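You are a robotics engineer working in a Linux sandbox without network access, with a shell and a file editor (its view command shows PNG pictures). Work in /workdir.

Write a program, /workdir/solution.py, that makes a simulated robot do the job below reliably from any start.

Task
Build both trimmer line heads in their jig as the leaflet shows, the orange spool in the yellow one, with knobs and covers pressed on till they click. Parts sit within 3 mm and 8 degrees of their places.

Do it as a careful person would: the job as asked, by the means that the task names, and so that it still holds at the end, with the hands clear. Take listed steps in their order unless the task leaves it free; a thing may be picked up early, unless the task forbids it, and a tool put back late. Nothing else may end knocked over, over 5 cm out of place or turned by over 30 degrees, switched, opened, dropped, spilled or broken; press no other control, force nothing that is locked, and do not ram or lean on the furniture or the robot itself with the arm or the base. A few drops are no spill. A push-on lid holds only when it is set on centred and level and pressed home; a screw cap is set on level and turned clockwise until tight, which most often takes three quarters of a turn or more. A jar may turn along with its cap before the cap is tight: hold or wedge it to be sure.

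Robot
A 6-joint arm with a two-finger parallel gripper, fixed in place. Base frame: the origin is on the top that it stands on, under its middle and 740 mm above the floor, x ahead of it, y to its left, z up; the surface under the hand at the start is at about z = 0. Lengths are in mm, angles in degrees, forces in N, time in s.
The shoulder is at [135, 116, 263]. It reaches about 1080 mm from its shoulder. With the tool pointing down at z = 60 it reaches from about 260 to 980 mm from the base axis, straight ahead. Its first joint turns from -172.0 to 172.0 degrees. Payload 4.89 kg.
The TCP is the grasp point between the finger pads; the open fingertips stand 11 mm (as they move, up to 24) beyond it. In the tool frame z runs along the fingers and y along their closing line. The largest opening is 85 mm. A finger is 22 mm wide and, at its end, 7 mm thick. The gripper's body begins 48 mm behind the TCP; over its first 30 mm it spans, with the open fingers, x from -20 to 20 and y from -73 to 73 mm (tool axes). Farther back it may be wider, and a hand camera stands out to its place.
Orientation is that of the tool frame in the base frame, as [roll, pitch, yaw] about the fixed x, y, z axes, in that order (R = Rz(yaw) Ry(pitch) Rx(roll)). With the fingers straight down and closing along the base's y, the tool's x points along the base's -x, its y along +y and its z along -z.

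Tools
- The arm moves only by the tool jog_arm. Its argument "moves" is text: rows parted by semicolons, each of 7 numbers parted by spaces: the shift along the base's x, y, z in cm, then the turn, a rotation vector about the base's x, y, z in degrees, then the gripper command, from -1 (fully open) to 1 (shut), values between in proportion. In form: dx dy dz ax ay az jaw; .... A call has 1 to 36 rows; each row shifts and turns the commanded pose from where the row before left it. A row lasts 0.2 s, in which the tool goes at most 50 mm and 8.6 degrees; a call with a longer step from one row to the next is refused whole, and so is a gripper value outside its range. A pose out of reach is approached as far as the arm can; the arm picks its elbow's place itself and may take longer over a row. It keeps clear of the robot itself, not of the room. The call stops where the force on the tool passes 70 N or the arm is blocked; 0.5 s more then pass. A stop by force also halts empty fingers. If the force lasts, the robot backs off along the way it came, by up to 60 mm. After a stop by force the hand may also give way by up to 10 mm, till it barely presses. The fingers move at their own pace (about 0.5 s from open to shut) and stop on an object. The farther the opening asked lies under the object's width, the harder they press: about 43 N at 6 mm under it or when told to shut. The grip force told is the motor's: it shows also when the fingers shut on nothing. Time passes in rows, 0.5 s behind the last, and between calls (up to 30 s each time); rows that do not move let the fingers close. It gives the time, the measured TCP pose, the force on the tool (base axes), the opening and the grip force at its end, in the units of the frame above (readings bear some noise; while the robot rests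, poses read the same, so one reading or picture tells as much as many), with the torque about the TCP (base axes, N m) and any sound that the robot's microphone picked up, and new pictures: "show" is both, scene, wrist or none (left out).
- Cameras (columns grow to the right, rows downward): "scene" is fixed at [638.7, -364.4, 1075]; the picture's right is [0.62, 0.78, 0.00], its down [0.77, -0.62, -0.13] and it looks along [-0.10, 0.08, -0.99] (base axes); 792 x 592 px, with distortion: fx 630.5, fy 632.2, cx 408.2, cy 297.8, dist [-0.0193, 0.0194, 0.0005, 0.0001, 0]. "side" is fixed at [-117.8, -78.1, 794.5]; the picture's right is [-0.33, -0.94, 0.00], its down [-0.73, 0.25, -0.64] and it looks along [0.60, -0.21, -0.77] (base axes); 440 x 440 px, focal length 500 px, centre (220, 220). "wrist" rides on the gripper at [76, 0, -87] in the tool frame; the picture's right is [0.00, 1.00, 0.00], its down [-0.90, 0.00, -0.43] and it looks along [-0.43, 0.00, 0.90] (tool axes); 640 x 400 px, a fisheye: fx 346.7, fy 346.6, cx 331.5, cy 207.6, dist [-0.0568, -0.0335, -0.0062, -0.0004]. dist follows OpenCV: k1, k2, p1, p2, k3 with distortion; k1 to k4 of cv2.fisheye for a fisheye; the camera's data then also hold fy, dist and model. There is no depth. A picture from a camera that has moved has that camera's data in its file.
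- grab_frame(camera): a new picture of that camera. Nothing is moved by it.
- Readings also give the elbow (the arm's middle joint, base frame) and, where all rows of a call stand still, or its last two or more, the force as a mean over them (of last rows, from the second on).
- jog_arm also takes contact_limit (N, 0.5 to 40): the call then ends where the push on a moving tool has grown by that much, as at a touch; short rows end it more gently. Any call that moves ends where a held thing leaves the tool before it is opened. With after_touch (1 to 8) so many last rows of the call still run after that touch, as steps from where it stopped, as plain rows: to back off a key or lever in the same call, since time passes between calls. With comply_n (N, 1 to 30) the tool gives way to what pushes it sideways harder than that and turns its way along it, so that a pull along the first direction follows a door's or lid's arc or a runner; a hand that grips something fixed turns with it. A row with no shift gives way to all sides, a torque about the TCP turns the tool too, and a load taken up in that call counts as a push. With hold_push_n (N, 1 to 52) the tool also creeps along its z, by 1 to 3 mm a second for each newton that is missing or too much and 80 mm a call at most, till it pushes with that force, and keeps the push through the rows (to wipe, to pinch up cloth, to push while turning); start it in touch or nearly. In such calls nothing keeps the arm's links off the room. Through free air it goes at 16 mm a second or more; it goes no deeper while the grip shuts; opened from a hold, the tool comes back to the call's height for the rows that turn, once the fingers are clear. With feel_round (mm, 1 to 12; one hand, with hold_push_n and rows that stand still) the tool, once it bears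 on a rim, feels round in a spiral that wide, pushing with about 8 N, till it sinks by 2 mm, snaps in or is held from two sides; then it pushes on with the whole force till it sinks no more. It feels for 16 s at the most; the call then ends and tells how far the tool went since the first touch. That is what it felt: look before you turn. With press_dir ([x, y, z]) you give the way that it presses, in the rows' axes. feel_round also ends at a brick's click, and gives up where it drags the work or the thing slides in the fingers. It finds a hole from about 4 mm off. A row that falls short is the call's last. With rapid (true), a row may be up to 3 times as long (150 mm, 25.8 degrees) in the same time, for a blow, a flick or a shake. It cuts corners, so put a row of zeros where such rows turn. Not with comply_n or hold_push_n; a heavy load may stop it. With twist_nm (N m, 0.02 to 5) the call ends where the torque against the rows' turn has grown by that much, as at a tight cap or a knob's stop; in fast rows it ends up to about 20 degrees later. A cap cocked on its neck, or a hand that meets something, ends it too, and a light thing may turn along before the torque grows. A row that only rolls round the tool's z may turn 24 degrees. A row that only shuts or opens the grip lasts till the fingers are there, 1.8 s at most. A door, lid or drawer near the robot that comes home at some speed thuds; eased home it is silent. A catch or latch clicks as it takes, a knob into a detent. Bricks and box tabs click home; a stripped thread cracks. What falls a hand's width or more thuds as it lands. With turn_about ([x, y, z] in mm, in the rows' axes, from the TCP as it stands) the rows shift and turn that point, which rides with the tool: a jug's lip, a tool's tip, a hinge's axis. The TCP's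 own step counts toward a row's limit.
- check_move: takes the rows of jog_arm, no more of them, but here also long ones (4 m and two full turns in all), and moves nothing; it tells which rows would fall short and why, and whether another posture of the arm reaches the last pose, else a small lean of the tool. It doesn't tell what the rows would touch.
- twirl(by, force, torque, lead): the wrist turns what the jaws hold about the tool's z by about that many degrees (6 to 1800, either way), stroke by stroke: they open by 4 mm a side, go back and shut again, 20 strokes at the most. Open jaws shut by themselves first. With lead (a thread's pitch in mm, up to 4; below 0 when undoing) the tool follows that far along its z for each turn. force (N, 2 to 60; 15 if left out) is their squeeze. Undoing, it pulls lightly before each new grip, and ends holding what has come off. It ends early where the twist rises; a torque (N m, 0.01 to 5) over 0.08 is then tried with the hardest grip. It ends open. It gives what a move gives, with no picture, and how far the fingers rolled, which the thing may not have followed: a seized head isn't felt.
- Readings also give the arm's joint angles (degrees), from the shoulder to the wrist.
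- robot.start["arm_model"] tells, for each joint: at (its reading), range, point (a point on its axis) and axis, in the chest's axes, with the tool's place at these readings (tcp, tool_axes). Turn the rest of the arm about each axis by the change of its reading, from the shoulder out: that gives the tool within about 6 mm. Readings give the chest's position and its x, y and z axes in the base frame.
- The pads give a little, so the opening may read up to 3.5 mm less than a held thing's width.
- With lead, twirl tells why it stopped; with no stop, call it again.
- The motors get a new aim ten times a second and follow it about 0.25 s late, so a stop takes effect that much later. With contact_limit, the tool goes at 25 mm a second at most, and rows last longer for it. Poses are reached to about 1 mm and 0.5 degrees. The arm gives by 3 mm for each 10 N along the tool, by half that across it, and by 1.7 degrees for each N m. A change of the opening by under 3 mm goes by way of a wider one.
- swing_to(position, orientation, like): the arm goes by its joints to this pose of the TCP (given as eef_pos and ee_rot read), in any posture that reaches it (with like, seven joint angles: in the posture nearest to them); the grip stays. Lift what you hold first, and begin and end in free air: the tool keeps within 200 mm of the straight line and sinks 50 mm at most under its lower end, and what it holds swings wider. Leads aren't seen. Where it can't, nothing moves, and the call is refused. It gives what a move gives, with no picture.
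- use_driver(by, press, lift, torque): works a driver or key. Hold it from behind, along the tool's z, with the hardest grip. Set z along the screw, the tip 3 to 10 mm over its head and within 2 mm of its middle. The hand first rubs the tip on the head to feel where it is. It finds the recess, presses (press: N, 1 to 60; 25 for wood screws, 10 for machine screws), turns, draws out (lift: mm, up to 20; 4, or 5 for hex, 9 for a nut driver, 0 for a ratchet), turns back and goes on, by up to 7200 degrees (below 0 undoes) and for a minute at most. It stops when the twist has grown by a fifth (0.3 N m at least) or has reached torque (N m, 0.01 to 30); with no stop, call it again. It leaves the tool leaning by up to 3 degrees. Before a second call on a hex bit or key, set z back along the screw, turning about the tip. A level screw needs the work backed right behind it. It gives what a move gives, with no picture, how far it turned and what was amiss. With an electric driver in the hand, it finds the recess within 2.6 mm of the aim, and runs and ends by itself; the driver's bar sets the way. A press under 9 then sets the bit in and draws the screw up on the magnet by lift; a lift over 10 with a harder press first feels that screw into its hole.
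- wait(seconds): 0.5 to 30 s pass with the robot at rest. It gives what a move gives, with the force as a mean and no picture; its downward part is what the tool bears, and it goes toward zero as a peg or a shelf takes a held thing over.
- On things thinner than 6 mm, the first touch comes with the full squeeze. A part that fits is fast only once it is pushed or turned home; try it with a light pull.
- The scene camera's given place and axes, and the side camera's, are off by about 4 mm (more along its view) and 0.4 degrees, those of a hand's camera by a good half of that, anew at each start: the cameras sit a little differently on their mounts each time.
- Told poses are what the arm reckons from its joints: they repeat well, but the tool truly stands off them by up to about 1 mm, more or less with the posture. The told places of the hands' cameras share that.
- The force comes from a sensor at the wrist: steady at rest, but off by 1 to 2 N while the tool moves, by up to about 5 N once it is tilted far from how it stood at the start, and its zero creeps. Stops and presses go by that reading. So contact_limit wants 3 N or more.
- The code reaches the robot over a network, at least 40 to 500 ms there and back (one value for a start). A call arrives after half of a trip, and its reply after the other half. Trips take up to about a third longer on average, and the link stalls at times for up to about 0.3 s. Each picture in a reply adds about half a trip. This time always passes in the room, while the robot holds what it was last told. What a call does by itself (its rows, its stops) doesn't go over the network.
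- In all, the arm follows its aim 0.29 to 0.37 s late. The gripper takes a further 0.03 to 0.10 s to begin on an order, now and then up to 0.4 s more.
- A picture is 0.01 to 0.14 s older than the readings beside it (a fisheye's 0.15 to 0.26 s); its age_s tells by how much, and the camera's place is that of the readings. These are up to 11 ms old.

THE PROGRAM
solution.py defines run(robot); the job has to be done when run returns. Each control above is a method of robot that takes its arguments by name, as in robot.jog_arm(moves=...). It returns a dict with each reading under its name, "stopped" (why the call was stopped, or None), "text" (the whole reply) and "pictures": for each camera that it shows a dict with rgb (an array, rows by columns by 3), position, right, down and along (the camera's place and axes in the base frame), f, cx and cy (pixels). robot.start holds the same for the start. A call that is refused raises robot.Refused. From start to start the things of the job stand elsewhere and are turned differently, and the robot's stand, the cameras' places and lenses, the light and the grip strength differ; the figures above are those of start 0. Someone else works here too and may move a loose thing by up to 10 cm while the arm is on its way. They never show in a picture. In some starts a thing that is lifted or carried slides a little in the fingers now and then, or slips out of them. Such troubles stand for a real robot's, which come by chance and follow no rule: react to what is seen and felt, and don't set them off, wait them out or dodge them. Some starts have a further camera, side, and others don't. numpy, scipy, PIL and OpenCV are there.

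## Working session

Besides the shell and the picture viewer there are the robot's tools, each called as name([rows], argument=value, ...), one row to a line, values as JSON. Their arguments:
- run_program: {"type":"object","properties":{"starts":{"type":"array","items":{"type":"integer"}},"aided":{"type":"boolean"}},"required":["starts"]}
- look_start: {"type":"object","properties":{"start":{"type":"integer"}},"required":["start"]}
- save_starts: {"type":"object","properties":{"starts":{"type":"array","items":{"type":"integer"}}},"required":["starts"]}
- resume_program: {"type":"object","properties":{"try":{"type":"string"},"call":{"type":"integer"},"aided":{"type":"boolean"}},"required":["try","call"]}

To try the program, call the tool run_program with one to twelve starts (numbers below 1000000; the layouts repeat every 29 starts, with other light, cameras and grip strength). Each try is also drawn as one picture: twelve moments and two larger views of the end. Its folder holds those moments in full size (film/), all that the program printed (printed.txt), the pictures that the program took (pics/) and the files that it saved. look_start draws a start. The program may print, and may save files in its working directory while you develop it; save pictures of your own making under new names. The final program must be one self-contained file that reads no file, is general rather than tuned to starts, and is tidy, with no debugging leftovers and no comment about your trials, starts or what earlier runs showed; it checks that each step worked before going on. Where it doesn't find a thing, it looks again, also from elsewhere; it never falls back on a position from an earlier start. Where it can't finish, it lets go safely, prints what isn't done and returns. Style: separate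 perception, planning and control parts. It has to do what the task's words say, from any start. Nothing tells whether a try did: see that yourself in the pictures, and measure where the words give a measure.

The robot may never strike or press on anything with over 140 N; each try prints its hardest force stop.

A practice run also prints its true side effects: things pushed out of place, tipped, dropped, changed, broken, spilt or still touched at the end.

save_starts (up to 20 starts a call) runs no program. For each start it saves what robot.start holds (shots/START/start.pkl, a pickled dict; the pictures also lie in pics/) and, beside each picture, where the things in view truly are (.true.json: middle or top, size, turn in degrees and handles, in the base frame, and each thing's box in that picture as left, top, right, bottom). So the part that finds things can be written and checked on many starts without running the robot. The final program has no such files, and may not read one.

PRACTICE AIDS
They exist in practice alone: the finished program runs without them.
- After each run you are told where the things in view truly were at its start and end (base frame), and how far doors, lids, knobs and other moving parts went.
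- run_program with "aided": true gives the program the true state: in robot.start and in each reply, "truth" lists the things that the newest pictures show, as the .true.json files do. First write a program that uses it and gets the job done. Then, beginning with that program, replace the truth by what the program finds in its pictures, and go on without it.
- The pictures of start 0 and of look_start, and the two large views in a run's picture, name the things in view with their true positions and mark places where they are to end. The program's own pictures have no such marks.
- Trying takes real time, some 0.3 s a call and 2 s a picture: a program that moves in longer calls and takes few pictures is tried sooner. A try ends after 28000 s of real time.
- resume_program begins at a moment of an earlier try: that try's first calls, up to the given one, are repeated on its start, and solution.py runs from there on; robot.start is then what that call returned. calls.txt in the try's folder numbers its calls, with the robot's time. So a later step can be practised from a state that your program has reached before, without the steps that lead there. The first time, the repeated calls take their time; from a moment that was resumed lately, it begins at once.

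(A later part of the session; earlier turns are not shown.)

run_program(starts=[170,1049,1043,1169,1063,1040,1085,1122,1177,1195,1112,1139], aided=false)

```text
start 170: the program ran to its end; ended at 697 s after 379 calls; force stops 0; side effects: none; picture: runs/046_start170/film.png
truly, at the start (base frame, mm): line eyelet middle [437.0, 16.0, 8.0], turned 142.0 degrees; line eyelet middle [371.0, -139.0, 8.0], turned 150.0 degrees; yellow housing middle [153.0, -399.0, 17.0], turned -62.0 degrees; coil spring middle [492.0, -337.0, 8.0], turned -96.0 degrees; orange line spool middle [201.0, -135.0, 20.0], turned -173.0 degrees; line eyelet middle [262.0, -715.0, 8.0], turned -35.0 degrees; line eyelet middle [413.0, -637.0, 8.0], turned 76.0 degrees; red housing middle [127.0, -631.0, 17.0], turned -28.0 degrees; coil spring middle [263.0, -768.0, 8.0], turned -66.0 degrees; green line spool middle [464.0, -547.0, 20.0], turned -98.0 degrees; bump knob middle [172.0, -224.0, 12.0], turned 154.0 degrees; yellow cover middle [475.0, -77.0, 10.0], turned -96.0 degrees; bump knob middle [358.0, -581.0, 12.0], turned -122.0 degrees; red cover middle [429.0, -434.0, 10.0], turned 32.0 degrees; line head leaflet middle [626.0, -422.0, 133.0], turned -89.0 degrees
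truly, at the end (base frame, mm): line eyelet middle [300.0, -458.0, 31.0], turned 90.0 degrees; line eyelet middle [300.0, -243.0, 31.0], turned 90.0 degrees; yellow housing middle [300.0, -282.0, 27.0], turned -90.0 degrees; coil spring middle [300.0, -282.0, 22.0], turned 174.0 degrees; orange line spool middle [300.0, -282.0, 38.0], turned -55.0 degrees; line eyelet middle [300.0, -380.0, 31.0], turned -90.0 degrees; line eyelet middle [301.0, -321.0, 31.0], turned 90.0 degrees; red housing middle [300.0, -419.0, 27.0], turned -90.0 degrees; coil spring middle [300.0, -418.0, 22.0], turned -66.0 degrees; green line spool middle [300.0, -419.0, 38.0], turned -45.0 degrees; bump knob middle [300.0, -283.0, 56.0], turned 78.0 degrees; yellow cover middle [300.0, -282.0, 49.0], turned -49.0 degrees; bump knob middle [300.0, -419.0, 56.0], turned -77.0 degrees; red cover middle [300.0, -419.0, 49.0], turned 117.0 degrees; line head leaflet middle [626.0, -422.0, 133.0], turned -89.0 degrees
Both heads are built.

start 1049: the program ran to its end; ended at 751 s after 455 calls; force stops 0; side effects: none; picture: runs/046_start1049/film.png
truly, at the start (base frame, mm): line eyelet middle [760.0, -120.0, 8.0], turned -53.0 degrees; line eyelet middle [656.0, -66.0, 8.0], turned -86.0 degrees; yellow housing middle [754.0, -211.0, 17.0], turned 14.0 degrees; coil spring middle [907.0, -136.0, 8.0], turned -33.0 degrees; orange line spool middle [559.0, 28.0, 20.0], turned 16.0 degrees; line eyelet middle [337.0, -324.0, 8.0], turned -71.0 degrees; line eyelet middle [276.0, -261.0, 8.0], turned 165.0 degrees; red housing middle [202.0, -74.0, 17.0], turned -136.0 degrees; coil spring middle [450.0, -326.0, 8.0], turned 69.0 degrees; green line spool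 middle [458.0, -86.0, 20.0], turned 55.0 degrees; bump knob middle [825.0, -376.0, 12.0], turned -71.0 degrees; yellow cover middle [600.0, -318.0, 10.0], turned 36.0 degrees; bump knob middle [214.0, -242.0, 12.0], turned 117.0 degrees; red cover middle [137.0, -360.0, 10.0], turned 111.0 degrees; line head leaflet middle [476.0, -509.0, 133.0], turned -176.0 degrees
truly, at the end (base frame, mm): line eyelet middle [530.0, -200.0, 31.0], turned 0.0 degrees; line eyelet middle [607.0, -199.0, 31.0], turned 0.0 degrees; yellow housing middle [569.0, -200.0, 27.0], turned 0.0 degrees; coil spring middle [433.0, -200.0, 22.0], turned -34.0 degrees; orange line spool middle [569.0, -200.0, 38.0], turned -29.0 degrees; line eyelet middle [394.0, -200.0, 31.0], turned 0.0 degrees; line eyelet middle [473.0, -200.0, 31.0], turned -180.0 degrees; red housing middle [433.0, -200.0, 27.0], turned 180.0 degrees; coil spring middle [568.0, -200.0, 22.0], turned -20.0 degrees; green line spool middle [433.0, -200.0, 38.0], turned 138.0 degrees; bump knob middle [569.0, -200.0, 56.0], turned -70.0 degrees; yellow cover middle [569.0, -200.0, 49.0], turned -57.0 degrees; bump knob middle [433.0, -200.0, 56.0], turned -154.0 degrees; red cover middle [433.0, -200.0, 49.0], turned 66.0 degrees; line head leaflet middle [476.0, -509.0, 133.0], turned -176.0 degrees
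Trying again with the red housing of the red head: the red housing is not where it was seen.
Trying again with the red housing of the red head: the red housing is not where it was seen.
Trying again with the green spool of the red head: the green spool is not where it was seen.
Both heads are built.

start 1043: the program ran to its end; ended at 705 s after 388 calls; force stops 0; side effects: none; picture: runs/046_start1043/film.png
truly, at the start (base frame, mm): line eyelet middle [693.0, -470.0, 8.0], turned -66.0 degrees; line eyelet middle [759.0, -593.0, 8.0], turned 26.0 degrees; yellow housing middle [688.0, -204.0, 17.0], turned -127.0 degrees; coil spring middle [504.0, -387.0, 8.0], turned -151.0 degrees; orange line spool middle [914.0, -306.0, 20.0], turned 98.0 degrees; line eyelet middle [322.0, -385.0, 8.0], turned -88.0 degrees; line eyelet middle [270.0, -407.0, 8.0], turned 133.0 degrees; red housing middle [505.0, -128.0, 17.0], turned 67.0 degrees; coil spring middle [238.0, -178.0, 8.0], turned -19.0 degrees; green line spool middle [292.0, -299.0, 20.0], turned -142.0 degrees; bump knob middle [755.0, -436.0, 12.0], turned -86.0 degrees; yellow cover middle [595.0, -451.0, 10.0], turned -180.0 degrees; bump knob middle [368.0, -207.0, 12.0], turned -160.0 degrees; red cover middle [401.0, -454.0, 10.0], turned 174.0 degrees; line head leaflet middle [486.0, -620.0, 133.0], turned -179.0 degrees
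truly, at the end (base frame, mm): line eyelet middle [472.0, -300.0, 31.0], turned 0.0 degrees; line eyelet middle [394.0, -300.0, 31.0], turned 0.0 degrees; yellow housing middle [568.0, -300.0, 27.0], turned 180.0 degrees; coil spring middle [568.0, -300.0, 22.0], turned -62.0 degrees; orange line spool middle [568.0, -299.0, 38.0], turned 97.0 degrees; line eyelet middle [607.0, -300.0, 31.0], turned 0.0 degrees; line eyelet middle [529.0, -299.0, 31.0], turned 180.0 degrees; red housing middle [433.0, -300.0, 27.0], turned 0.0 degrees; coil spring middle [433.0, -300.0, 22.0], turned -35.0 degrees; green line spool middle [433.0, -300.0, 38.0], turned 178.0 degrees; bump knob middle [568.0, -299.0, 56.0], turned -130.0 degrees; yellow cover middle [568.0, -300.0, 49.0], turned 134.0 degrees; bump knob middle [433.0, -300.0, 56.0], turned -84.0 degrees; red cover middle [433.0, -300.0, 49.0], turned 129.0 degrees; line head leaflet middle [487.0, -622.0, 133.0], turned -180.0 degrees
Both heads are built.

start 1169: the program ran to its end; ended at 749 s after 392 calls; force stops 0; side effects: none; picture: runs/046_start1169/film.png
truly, at the start (base frame, mm): line eyelet middle [160.0, -352.0, 8.0], turned -37.0 degrees; line eyelet middle [202.0, -377.0, 8.0], turned -172.0 degrees; yellow housing middle [351.0, -48.0, 17.0], turned 66.0 degrees; coil spring middle [461.0, -127.0, 8.0], turned 132.0 degrees; orange line spool middle [445.0, -479.0, 20.0], turned 98.0 degrees; line eyelet middle [369.0, -643.0, 8.0], turned -127.0 degrees; line eyelet middle [427.0, -567.0, 8.0], turned -125.0 degrees; red housing middle [272.0, -683.0, 17.0], turned -67.0 degrees; coil spring middle [181.0, -594.0, 8.0], turned -10.0 degrees; green line spool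 middle [82.0, -691.0, 20.0], turned -29.0 degrees; bump knob middle [210.0, -178.0, 12.0], turned 145.0 degrees; yellow cover middle [455.0, -339.0, 10.0], turned -82.0 degrees; bump knob middle [482.0, -616.0, 12.0], turned 15.0 degrees; red cover middle [529.0, -771.0, 10.0], turned 138.0 degrees
truly, at the end (base frame, mm): line eyelet middle [300.0, -421.0, 31.0], turned -90.0 degrees; line eyelet middle [300.0, -343.0, 31.0], turned -90.0 degrees; yellow housing middle [300.0, -382.0, 27.0], turned 90.0 degrees; orange line spool middle [300.0, -383.0, 38.0], turned 166.0 degrees; line eyelet middle [299.0, -558.0, 31.0], turned -90.0 degrees; line eyelet middle [300.0, -479.0, 31.0], turned -90.0 degrees; red housing middle [300.0, -518.0, 27.0], turned -90.0 degrees; coil spring middle [300.0, -383.0, 22.0], turned -100.0 degrees; green line spool middle [300.0, -518.0, 38.0], turned -159.0 degrees; bump knob middle [300.0, -383.0, 56.0], turned 100.0 degrees; yellow cover middle [300.0, -382.0, 49.0], turned 6.0 degrees; bump knob middle [300.0, -518.0, 56.0], turned -74.0 degrees; red cover middle [300.0, -518.0, 49.0], turned -133.0 degrees; line head leaflet middle [624.0, -400.0, 133.0], turned -92.0 degrees
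Trying again with the yellow housing of the yellow head: the yellow housing does not sit in the fingers as it did.
Both heads are built.

start 1063: the program ran to its end; ended at 531 s after 364 calls; force stops 0; side effects: none; picture: runs/046_start1063/film.png
truly, at the start (base frame, mm): line eyelet middle [568.0, -410.0, 8.0], turned 29.0 degrees; line eyelet middle [922.0, -279.0, 8.0], turned 60.0 degrees; yellow housing middle [808.0, -306.0, 17.0], turned -11.0 degrees; coil spring middle [720.0, -353.0, 8.0], turned 171.0 degrees; orange line spool middle [834.0, -444.0, 20.0], turned 47.0 degrees; line eyelet middle [332.0, -64.0, 8.0], turned 179.0 degrees; line eyelet middle [555.0, -193.0, 8.0], turned -113.0 degrees; red housing middle [616.0, -112.0, 17.0], turned 179.0 degrees; coil spring middle [280.0, -284.0, 8.0], turned -124.0 degrees; green line spool middle [282.0, -429.0, 20.0], turned -167.0 degrees; bump knob middle [739.0, -465.0, 12.0], turned 21.0 degrees; yellow cover middle [645.0, -451.0, 10.0], turned -180.0 degrees; bump knob middle [515.0, -139.0, 12.0], turned -63.0 degrees; red cover middle [438.0, -421.0, 10.0], turned -69.0 degrees
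truly, at the end (base frame, mm): line eyelet middle [658.0, -300.0, 31.0], turned 0.0 degrees; line eyelet middle [443.0, -300.0, 31.0], turned 0.0 degrees; yellow housing middle [618.0, -300.0, 27.0], turned 0.0 degrees; coil spring middle [618.0, -300.0, 22.0], turned 171.0 degrees; orange line spool middle [618.0, -300.0, 38.0], turned 45.0 degrees; line eyelet middle [522.0, -300.0, 31.0], turned 180.0 degrees; line eyelet middle [579.0, -300.0, 31.0], turned 180.0 degrees; red housing middle [483.0, -300.0, 27.0], turned -180.0 degrees; coil spring middle [483.0, -300.0, 22.0], turned -169.0 degrees; green line spool middle [483.0, -300.0, 38.0], turned 149.0 degrees; bump knob middle [483.0, -300.0, 56.0], turned 81.0 degrees; yellow cover middle [618.0, -300.0, 49.0], turned 71.0 degrees; bump knob middle [618.0, -300.0, 56.0], turned -110.0 degrees; red cover middle [483.0, -300.0, 49.0], turned -160.0 degrees; line head leaflet middle [608.0, -606.0, 133.0], turned 180.0 degrees
Both heads are built.

start 1040: the program ran to its end; ended at 768 s after 417 calls; force stops 0; side effects: none; picture: runs/046_start1040/film.png
truly, at the start (base frame, mm): line eyelet middle [437.0, 16.0, 8.0], turned 142.0 degrees; line eyelet middle [371.0, -139.0, 8.0], turned 150.0 degrees; yellow housing middle [153.0, -399.0, 17.0], turned -62.0 degrees; coil spring middle [492.0, -337.0, 8.0], turned -96.0 degrees; orange line spool middle [201.0, -135.0, 20.0], turned -173.0 degrees; line eyelet middle [262.0, -715.0, 8.0], turned -35.0 degrees; line eyelet middle [413.0, -637.0, 8.0], turned 76.0 degrees; red housing middle [127.0, -631.0, 17.0], turned -28.0 degrees; coil spring middle [263.0, -768.0, 8.0], turned -66.0 degrees; green line spool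 middle [464.0, -547.0, 20.0], turned -98.0 degrees; bump knob middle [172.0, -224.0, 12.0], turned 154.0 degrees; yellow cover middle [475.0, -77.0, 10.0], turned -96.0 degrees; bump knob middle [358.0, -581.0, 12.0], turned -122.0 degrees; red cover middle [429.0, -434.0, 10.0], turned 32.0 degrees; line head leaflet middle [626.0, -422.0, 133.0], turned -89.0 degrees
truly, at the end (base frame, mm): line eyelet middle [300.0, -458.0, 31.0], turned 90.0 degrees; line eyelet middle [301.0, -243.0, 31.0], turned 90.0 degrees; yellow housing middle [300.0, -282.0, 27.0], turned -91.0 degrees; coil spring middle [300.0, -283.0, 22.0], turned -6.0 degrees; orange line spool middle [300.0, -283.0, 38.0], turned -156.0 degrees; line eyelet middle [300.0, -380.0, 31.0], turned -90.0 degrees; line eyelet middle [300.0, -322.0, 31.0], turned 90.0 degrees; red housing middle [300.0, -419.0, 27.0], turned -90.0 degrees; coil spring middle [300.0, -419.0, 22.0], turned -66.0 degrees; green line spool middle [300.0, -418.0, 38.0], turned -4.0 degrees; bump knob middle [300.0, -283.0, 56.0], turned 77.0 degrees; yellow cover middle [300.0, -282.0, 49.0], turned -7.0 degrees; bump knob middle [300.0, -418.0, 56.0], turned -36.0 degrees; red cover middle [300.0, -419.0, 49.0], turned 122.0 degrees; line head leaflet middle [626.0, -422.0, 133.0], turned -89.0 degrees
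Trying again with the green spool of the red head: the green spool does not sit in the fingers as it did.
Both heads are built.

start 1085: the program ran to its end; ended at 819 s after 416 calls; force stops 0; side effects: none; picture: runs/046_start1085/film.png
truly, at the start (base frame, mm): line eyelet middle [329.0, -247.0, 8.0], turned 100.0 degrees; line eyelet middle [399.0, -124.0, 8.0], turned 17.0 degrees; yellow housing middle [98.0, -464.0, 17.0], turned -59.0 degrees; coil spring middle [473.0, -176.0, 8.0], turned 57.0 degrees; orange line spool middle [225.0, -47.0, 20.0], turned 159.0 degrees; line eyelet middle [315.0, -802.0, 8.0], turned 51.0 degrees; line eyelet middle [447.0, -669.0, 8.0], turned 36.0 degrees; red housing middle [153.0, -651.0, 17.0], turned 2.0 degrees; coil spring middle [456.0, -732.0, 8.0], turned -68.0 degrees; green line spool middle [369.0, -687.0, 20.0], turned 57.0 degrees; bump knob middle [240.0, -176.0, 12.0], turned -122.0 degrees; yellow cover middle [447.0, -288.0, 10.0], turned -82.0 degrees; bump knob middle [255.0, -850.0, 12.0], turned -154.0 degrees; red cover middle [537.0, -788.0, 10.0], turned -10.0 degrees
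truly, at the end (base frame, mm): line eyelet middle [299.0, -343.0, 31.0], turned 91.0 degrees; line eyelet middle [300.0, -479.0, 31.0], turned 90.0 degrees; yellow housing middle [300.0, -382.0, 27.0], turned -89.0 degrees; coil spring middle [300.0, -519.0, 22.0], turned 56.0 degrees; orange line spool middle [300.0, -383.0, 38.0], turned -117.0 degrees; line eyelet middle [300.0, -422.0, 31.0], turned 91.0 degrees; line eyelet middle [300.0, -558.0, 31.0], turned 90.0 degrees; red housing middle [300.0, -519.0, 27.0], turned 90.0 degrees; coil spring middle [300.0, -383.0, 22.0], turned -84.0 degrees; green line spool middle [300.0, -519.0, 38.0], turned -32.0 degrees; bump knob middle [300.0, -383.0, 56.0], turned -135.0 degrees; yellow cover middle [300.0, -382.0, 49.0], turned 6.0 degrees; bump knob middle [300.0, -519.0, 56.0], turned 72.0 degrees; red cover middle [300.0, -519.0, 49.0], turned -113.0 degrees; line head leaflet middle [632.0, -424.0, 133.0], turned -90.0 degrees
Trying again with the yellow housing of the yellow head: the yellow housing does not sit in the fingers as it did.
Both heads are built.

start 1122: the program ran to its end; ended at 625 s after 429 calls; force stops 0; side effects: none; picture: runs/046_start1122/film.png
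truly, at the start (base frame, mm): line eyelet middle [620.0, -129.0, 8.0], turned -33.0 degrees; line eyelet middle [758.0, -328.0, 8.0], turned -133.0 degrees; yellow housing middle [839.0, -189.0, 17.0], turned -67.0 degrees; coil spring middle [807.0, -310.0, 8.0], turned -13.0 degrees; orange line spool middle [509.0, -148.0, 20.0], turned -176.0 degrees; line eyelet middle [289.0, -196.0, 8.0], turned 58.0 degrees; line eyelet middle [373.0, -332.0, 8.0], turned 66.0 degrees; red housing middle [297.0, -328.0, 17.0], turned 177.0 degrees; coil spring middle [253.0, -121.0, 8.0], turned 145.0 degrees; green line spool middle [359.0, -203.0, 20.0], turned -135.0 degrees; bump knob middle [824.0, -545.0, 12.0], turned -166.0 degrees; yellow cover middle [645.0, -436.0, 10.0], turned -15.0 degrees; bump knob middle [298.0, -446.0, 12.0], turned 110.0 degrees; red cover middle [466.0, -435.0, 10.0], turned 178.0 degrees; line head leaflet middle [549.0, -612.0, 133.0], turned 178.0 degrees
truly, at the end (base frame, mm): line eyelet middle [522.0, -300.0, 31.0], turned 0.0 degrees; line eyelet middle [658.0, -300.0, 31.0], turned 180.0 degrees; yellow housing middle [618.0, -300.0, 27.0], turned 0.0 degrees; coil spring middle [619.0, -300.0, 22.0], turned -59.0 degrees; orange line spool middle [618.0, -300.0, 38.0], turned -99.0 degrees; line eyelet middle [444.0, -300.0, 31.0], turned 0.0 degrees; line eyelet middle [579.0, -300.0, 31.0], turned 0.0 degrees; red housing middle [483.0, -300.0, 27.0], turned 180.0 degrees; coil spring middle [484.0, -300.0, 22.0], turned 102.0 degrees; green line spool middle [483.0, -301.0, 38.0], turned -172.0 degrees; bump knob middle [483.0, -301.0, 56.0], turned -137.0 degrees; yellow cover middle [618.0, -300.0, 49.0], turned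 -61.0 degrees; bump knob middle [618.0, -300.0, 56.0], turned 65.0 degrees; red cover middle [483.0, -300.0, 49.0], turned 131.0 degrees; line head leaflet middle [549.0, -612.0, 133.0], turned 178.0 degrees
Trying again with the eyelet of the red head: the eyelet has moved.
Trying again with the orange spool of the yellow head: the orange spool does not sit in the fingers as it did.
Trying again with the knob of the red head: the knob does not sit in the fingers as it did.
Both heads are built.

start 1177: the program ran to its end; ended at 663 s after 380 calls; force stops 0; side effects: none; picture: runs/046_start1177/film.png
truly, at the start (base frame, mm): line eyelet middle [829.0, -447.0, 8.0], turned 131.0 degrees; line eyelet middle [782.0, -86.0, 8.0], turned -52.0 degrees; yellow housing middle [699.0, -169.0, 17.0], turned 172.0 degrees; coil spring middle [836.0, -70.0, 8.0], turned -143.0 degrees; orange line spool middle [812.0, -281.0, 20.0], turned -35.0 degrees; line eyelet middle [290.0, -291.0, 8.0], turned -29.0 degrees; line eyelet middle [271.0, -546.0, 8.0], turned 11.0 degrees; red housing middle [370.0, -162.0, 17.0], turned -106.0 degrees; coil spring middle [314.0, -387.0, 8.0], turned 59.0 degrees; green line spool middle [206.0, -450.0, 20.0], turned -175.0 degrees; bump knob middle [926.0, -393.0, 12.0], turned 58.0 degrees; yellow cover middle [628.0, -438.0, 10.0], turned 50.0 degrees; bump knob middle [415.0, -422.0, 12.0], turned 156.0 degrees; red cover middle [583.0, -143.0, 10.0], turned 1.0 degrees
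truly, at the end (base frame, mm): line eyelet middle [579.0, -300.0, 31.0], turned 180.0 degrees; line eyelet middle [521.0, -300.0, 31.0], turned 0.0 degrees; yellow housing middle [618.0, -300.0, 27.0], turned 180.0 degrees; coil spring middle [618.0, -301.0, 22.0], turned -144.0 degrees; orange line spool middle [618.0, -300.0, 38.0], turned -76.0 degrees; line eyelet middle [658.0, -301.0, 31.0], turned 0.0 degrees; line eyelet middle [444.0, -300.0, 31.0], turned 0.0 degrees; red housing middle [483.0, -300.0, 27.0], turned 180.0 degrees; coil spring middle [483.0, -300.0, 22.0], turned 13.0 degrees; green line spool middle [483.0, -300.0, 38.0], turned 175.0 degrees; bump knob middle [483.0, -300.0, 56.0], turned -33.0 degrees; yellow cover middle [618.0, -300.0, 49.0], turned 134.0 degrees; bump knob middle [618.0, -300.0, 56.0], turned 110.0 degrees; red cover middle [483.0, -300.0, 49.0], turned 89.0 degrees; line head leaflet middle [535.0, -628.0, 133.0], turned -179.0 degrees
Trying again with the eyelet of the yellow head: the eyelet has moved.
Both heads are built.

start 1195: the program ran to its end; ended at 576 s after 353 calls; force stops 0; side effects: none; picture: runs/046_start1195/film.png
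truly, at the start (base frame, mm): line eyelet middle [802.0, -472.0, 8.0], turned -143.0 degrees; line eyelet middle [655.0, -285.0, 8.0], turned -87.0 degrees; yellow housing middle [540.0, -144.0, 17.0], turned -106.0 degrees; coil spring middle [656.0, -391.0, 8.0], turned -24.0 degrees; orange line spool middle [726.0, -342.0, 20.0], turned -34.0 degrees; line eyelet middle [181.0, -518.0, 8.0], turned 30.0 degrees; line eyelet middle [166.0, -428.0, 8.0], turned -114.0 degrees; red housing middle [126.0, -300.0, 17.0], turned 19.0 degrees; coil spring middle [274.0, -306.0, 8.0], turned -140.0 degrees; green line spool middle [368.0, -79.0, 20.0], turned 21.0 degrees; bump knob middle [707.0, -485.0, 12.0], turned 81.0 degrees; yellow cover middle [486.0, -423.0, 10.0], turned 26.0 degrees; bump knob middle [252.0, -426.0, 12.0], turned 96.0 degrees; red cover middle [347.0, -449.0, 10.0], turned -179.0 degrees; line head leaflet middle [450.0, -604.0, 133.0], turned -180.0 degrees
truly, at the end (base frame, mm): line eyelet middle [343.0, -300.0, 31.0], turned 179.0 degrees; line eyelet middle [557.0, -300.0, 31.0], turned 0.0 degrees; yellow housing middle [518.0, -300.0, 27.0], turned -180.0 degrees; coil spring middle [518.0, -300.0, 22.0], turned -70.0 degrees; orange line spool middle [517.0, -300.0, 38.0], turned -77.0 degrees; line eyelet middle [421.0, -301.0, 31.0], turned -1.0 degrees; line eyelet middle [479.0, -300.0, 31.0], turned -180.0 degrees; red housing middle [382.0, -300.0, 27.0], turned -1.0 degrees; coil spring middle [383.0, -301.0, 22.0], turned -141.0 degrees; green line spool middle [383.0, -300.0, 38.0], turned -68.0 degrees; bump knob middle [517.0, -300.0, 56.0], turned 50.0 degrees; yellow cover middle [518.0, -300.0, 49.0], turned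 111.0 degrees; bump knob middle [383.0, -300.0, 56.0], turned 124.0 degrees; red cover middle [382.0, -300.0, 49.0], turned -91.0 degrees; line head leaflet middle [450.0, -604.0, 133.0], turned -180.0 degrees
Both heads are built.

start 1112: the program ran to its end; ended at 756 s after 441 calls; force stops 0; side effects: none; picture: runs/046_start1112/film.png
truly, at the start (base frame, mm): line eyelet middle [420.0, 103.0, 8.0], turned -7.0 degrees; line eyelet middle [604.0, 135.0, 8.0], turned 149.0 degrees; yellow housing middle [457.0, -366.0, 17.0], turned -140.0 degrees; coil spring middle [472.0, 84.0, 8.0], turned 168.0 degrees; orange line spool middle [378.0, 50.0, 20.0], turned -28.0 degrees; line eyelet middle [360.0, -244.0, 8.0], turned 90.0 degrees; line eyelet middle [697.0, -256.0, 8.0], turned -111.0 degrees; red housing middle [660.0, -346.0, 17.0], turned -44.0 degrees; coil spring middle [791.0, -297.0, 8.0], turned 0.0 degrees; green line spool middle [524.0, -524.0, 20.0], turned -165.0 degrees; bump knob middle [282.0, -112.0, 12.0], turned -79.0 degrees; yellow cover middle [587.0, -14.0, 10.0], turned -45.0 degrees; bump knob middle [818.0, -338.0, 12.0], turned 129.0 degrees; red cover middle [663.0, -132.0, 10.0], turned 101.0 degrees
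truly, at the end (base frame, mm): line eyelet middle [552.0, -198.0, 31.0], turned -45.0 degrees; line eyelet middle [607.0, -253.0, 31.0], turned 135.0 degrees; yellow housing middle [483.0, -128.0, 27.0], turned 135.0 degrees; coil spring middle [482.0, -128.0, 22.0], turned 124.0 degrees; orange line spool middle [483.0, -129.0, 38.0], turned -104.0 degrees; line eyelet middle [455.0, -101.0, 31.0], turned 135.0 degrees; line eyelet middle [511.0, -156.0, 31.0], turned -45.0 degrees; red housing middle [579.0, -225.0, 27.0], turned -45.0 degrees; coil spring middle [579.0, -225.0, 22.0], turned -164.0 degrees; green line spool middle [579.0, -226.0, 38.0], turned -26.0 degrees; bump knob middle [483.0, -129.0, 56.0], turned -63.0 degrees; yellow cover middle [483.0, -128.0, 49.0], turned -90.0 degrees; bump knob middle [579.0, -226.0, 56.0], turned 37.0 degrees; red cover middle [579.0, -225.0, 49.0], turned 6.0 degrees; line head leaflet middle [821.0, -14.0, 133.0], turned -47.0 degrees
Trying again with the yellow housing of the yellow head: the yellow housing is not where it was seen.
Trying again with the red housing of the red head: the red housing has slipped out.
Trying again with the eyelet of the red head: the eyelet does not sit in the fingers as it did.
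Both heads are built.

start 1139: the program ran to its end; ended at 815 s after 452 calls; force stops 0; side effects: none; picture: runs/046_start1139/film.png
truly, at the start (base frame, mm): line eyelet middle [623.0, 22.0, 8.0], turned -106.0 degrees; line eyelet middle [682.0, -379.0, 8.0], turned 102.0 degrees; yellow housing middle [751.0, -219.0, 17.0], turned -88.0 degrees; coil spring middle [804.0, -326.0, 8.0], turned -53.0 degrees; orange line spool middle [886.0, -178.0, 20.0], turned -177.0 degrees; line eyelet middle [178.0, -269.0, 8.0], turned 100.0 degrees; line eyelet middle [194.0, -421.0, 8.0], turned -17.0 degrees; red housing middle [299.0, -119.0, 17.0], turned 8.0 degrees; coil spring middle [177.0, -333.0, 8.0], turned 140.0 degrees; green line spool middle [324.0, -389.0, 20.0], turned 60.0 degrees; bump knob middle [681.0, -303.0, 12.0], turned -43.0 degrees; yellow cover middle [584.0, -97.0, 10.0], turned -166.0 degrees; bump knob middle [313.0, -294.0, 12.0], turned 79.0 degrees; red cover middle [487.0, -383.0, 10.0], turned 150.0 degrees; line head leaflet middle [543.0, -561.0, 133.0], turned -179.0 degrees
truly, at the end (base frame, mm): line eyelet middle [472.0, -251.0, 31.0], turned 180.0 degrees; line eyelet middle [608.0, -250.0, 31.0], turned -180.0 degrees; yellow housing middle [568.0, -250.0, 27.0], turned 0.0 degrees; coil spring middle [568.0, -250.0, 22.0], turned -99.0 degrees; orange line spool middle [569.0, -251.0, 38.0], turned 169.0 degrees; line eyelet middle [529.0, -250.0, 31.0], turned -180.0 degrees; line eyelet middle [393.0, -250.0, 31.0], turned 0.0 degrees; red housing middle [432.0, -250.0, 27.0], turned -1.0 degrees; coil spring middle [432.0, -251.0, 22.0], turned 119.0 degrees; green line spool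 middle [433.0, -250.0, 38.0], turned 17.0 degrees; bump knob middle [569.0, -251.0, 56.0], turned -28.0 degrees; yellow cover middle [568.0, -250.0, 49.0], turned 147.0 degrees; bump knob middle [433.0, -250.0, 56.0], turned 61.0 degrees; red cover middle [432.0, -250.0, 49.0], turned -121.0 degrees; line head leaflet middle [543.0, -561.0, 133.0], turned -179.0 degrees
Trying again with the red housing of the red head: the red housing has slipped out.
Trying again with the red housing of the red head: the red housing does not sit in the fingers as it did.
Trying again with the eyelet of the yellow head: the eyelet does not sit in the fingers as it did.
Both heads are built.
```

```bash
cd /workdir; python3 dev/summ.py 046; for d in runs/046_*; do echo $d $(grep -h '^jig' $d/log.txt $d/*/log.txt 2>/dev/null); done; ls runs/046_start1043; ls runs | tail -16 | tr '\n' ' '
```

```text
046_start1040 placed 14 t 768.00
  152.10 p25 red housing red: 2 checks, off [-0.64 -0.01] score 0.6 []
  514.10 p75 green spool red: TROUBLE the green spool does not sit in the fingers as it did
  630.60 p88 knob yellow: 2 checks, off [-0.19  0.07] score 0.64 []
046_start1043 placed 14 t 705.00
  307.60 p50 eyelet red: FOUND eyelet (False, array([ 697.7, -471.1,    8.3]), 0) []
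  628.80 p95 knob red: 2 checks, off [ 0.04 -0.13] score 0.62 []
046_start1049 placed 14 t 751.00
  87.90 p17 yellow housing yellow: 2 checks, off [ 0.63 -0.2 ] score 0.58 []
  144.20 p24 red housing red: TROUBLE the red housing is not where it was seen
  161.90 p28 red housing red: FOUND red housing (True, array([363.4,  41.7,  27.8]), 15) []
  200.70 p30 red housing red: TROUBLE the red housing is not where it was seen
  217.00 p34 red housing red: FOUND red housing (True, array([670.4, -46.7,  29. ]), 19) []
  285.60 p41 red housing red: 2 checks, off [ 0.72 -0.12] score 0.61 []
  527.70 p85 green spool red: TROUBLE the green spool is not where it was seen
046_start1063 placed 14 t 531.20
  429.00 p81 knob yellow: 2 checks, off [ 0.27 -0.8 ] score 0.62 []
046_start1085 placed 14 t 818.80
  78.50 p13 yellow housing yellow: TROUBLE the yellow housing does not sit in the fingers as it did
  630.20 p89 knob yellow: 2 checks, off [-0.38  0.22] score 0.64 []
046_start1112 placed 14 t 756.10
  56.90 p10 yellow housing yellow: TROUBLE the yellow housing is not where it was seen
  116.90 p21 red housing red: TROUBLE the red housing has slipped out
  132.80 p25 red housing red: FOUND red housing (False, array([ 657.4, -342.4,   17. ]), 0) []
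  200.60 p37 red housing red: 6 checks, off [-0.8   0.19] score 0.58 []
  401.40 p68 eyelet red: TROUBLE the eyelet does not sit in the fingers as it did
  679.30 p111 knob red: 2 checks, off [0.23 0.01] score 0.6 []
046_start1122 placed 14 t 625.40
  114.20 p25 red housing red: 2 checks, off [ 0.23 -0.37] score 0.59 []
  147.50 p31 eyelet yellow: 1 checks, off [ 0.33 -1.64] score 0.65 []
  195.00 p40 eyelet red: TROUBLE the eyelet has moved
  363.90 p71 orange spool yellow: TROUBLE the orange spool does not sit in the fingers as it did
  429.40 p83 green spool red: 2 checks, off [ 0.44 -0.12] score 0.71 []
  519.90 p96 knob red: TROUBLE the knob does not sit in the fingers as it did
046_start1139 placed 14 t 814.70
  140.10 p21 red housing red: TROUBLE the red housing has slipped out
  168.50 p26 red housing red: FOUND red housing (False, array([ 306.1, -125.2,   17. ]), 0) []
  239.10 p32 red housing red: TROUBLE the red housing does not sit in the fingers as it did
  382.60 p51 eyelet yellow: TROUBLE the eyelet does not sit in the fingers as it did
046_start1169 placed 14 t 748.70
  110.80 p17 yellow housing yellow: TROUBLE the yellow housing does not sit in the fingers as it did
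046_start1177 placed 14 t 662.40
  138.40 p24 red housing red: 2 checks, off [ 0.18 -0.1 ] score 0.58 []
  150.80 p27 eyelet yellow: TROUBLE the eyelet has moved
046_start1195 placed 14 t 575.40
046_start170 placed 14 t 696.40
  152.90 p26 red housing red: 3 checks, off [-0.65 -0.39] score 0.58 []
runs/046_start1040 jig [ 300.32 -350.2 -0. ] 89.97 mount [ 78.45 -2.24 -91.38] leaflet [ -69.59 -232.95 -0. ] -88.45
runs/046_start1043 jig [ 499.77 -299.27 -0. ] -0.03 mount [ 76.65 -1.67 -90.66] leaflet [ -19.14 -225.19 0. ] -178.98
runs/046_start1049 jig [ 500.19 -199.84 -0. ] -0.01 mount [ 77.94 0.05 -88.03] leaflet [ -27.7 -214.94 0. ] -175.72
runs/046_start1063 jig [ 550.13 -299.35 -0. ] 0.02 mount [ 76.67 -2.22 -88.3 ] leaflet [ 50.97 -212.7 0. ] -179.99
runs/046_start1085 jig [ 299.62 -450.36 -0. ] 89.90 mount [ 77.79 1.3 -91.55] leaflet [ 20.26 -238.5 0. ] -89.99
runs/046_start1112 jig [ 529.72 -176.21 -0. ] 135.05 mount [ 78.19 -1.57 -90.97] leaflet [ -83.79 -225.59 -0. ] -47.08
runs/046_start1122 jig [ 550.03 -300.3 0. ] -0.04 mount [ 77.53 -0.13 -84.59] leaflet [ 7.8 -219.54 -0. ] 177.72
runs/046_start1139 jig [ 499.08 -250.17 -0. ] -0.14 mount [ 77.38 1.78 -91.71] leaflet [ 34.82 -216.08 0. ] -178.89
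runs/046_start1169 jig [ 299.62 -449.89 0. ] 89.95 mount [ 73.32 0.53 -83.39] leaflet [ 47.12 -230.26 -0. ] -91.54
runs/046_start1177 jig [ 550.08 -299.95 0. ] -0.06 mount [ 78.63 0.2 -84.19] leaflet [ -12.59 -234.2 0. ] -178.43
runs/046_start1195 jig [ 450.8 -300.47 0. ] 0.05 mount [ 72.21 0.53 -86.21] leaflet [ 8.28 -210.08 -0. ] 179.86
runs/046_start170 jig [ 299.62 -349.78 0. ] 89.93 mount [ 75.84 0.97 -84.41] leaflet [ -71.23 -231.73 -0. ] -88.43
calls.txt
film
film.png
kept.pkl
log.txt
pics
printed.txt
room.pkl
solution.py
views.pkl
034_start172 034_start173 034_start174 034_start175 046_start1040 046_start1043 046_start1049 046_start1063 046_start1085 046_start1112 046_start1122 046_start1139 046_start1169 046_start1177 046_start1195 046_start170 
```

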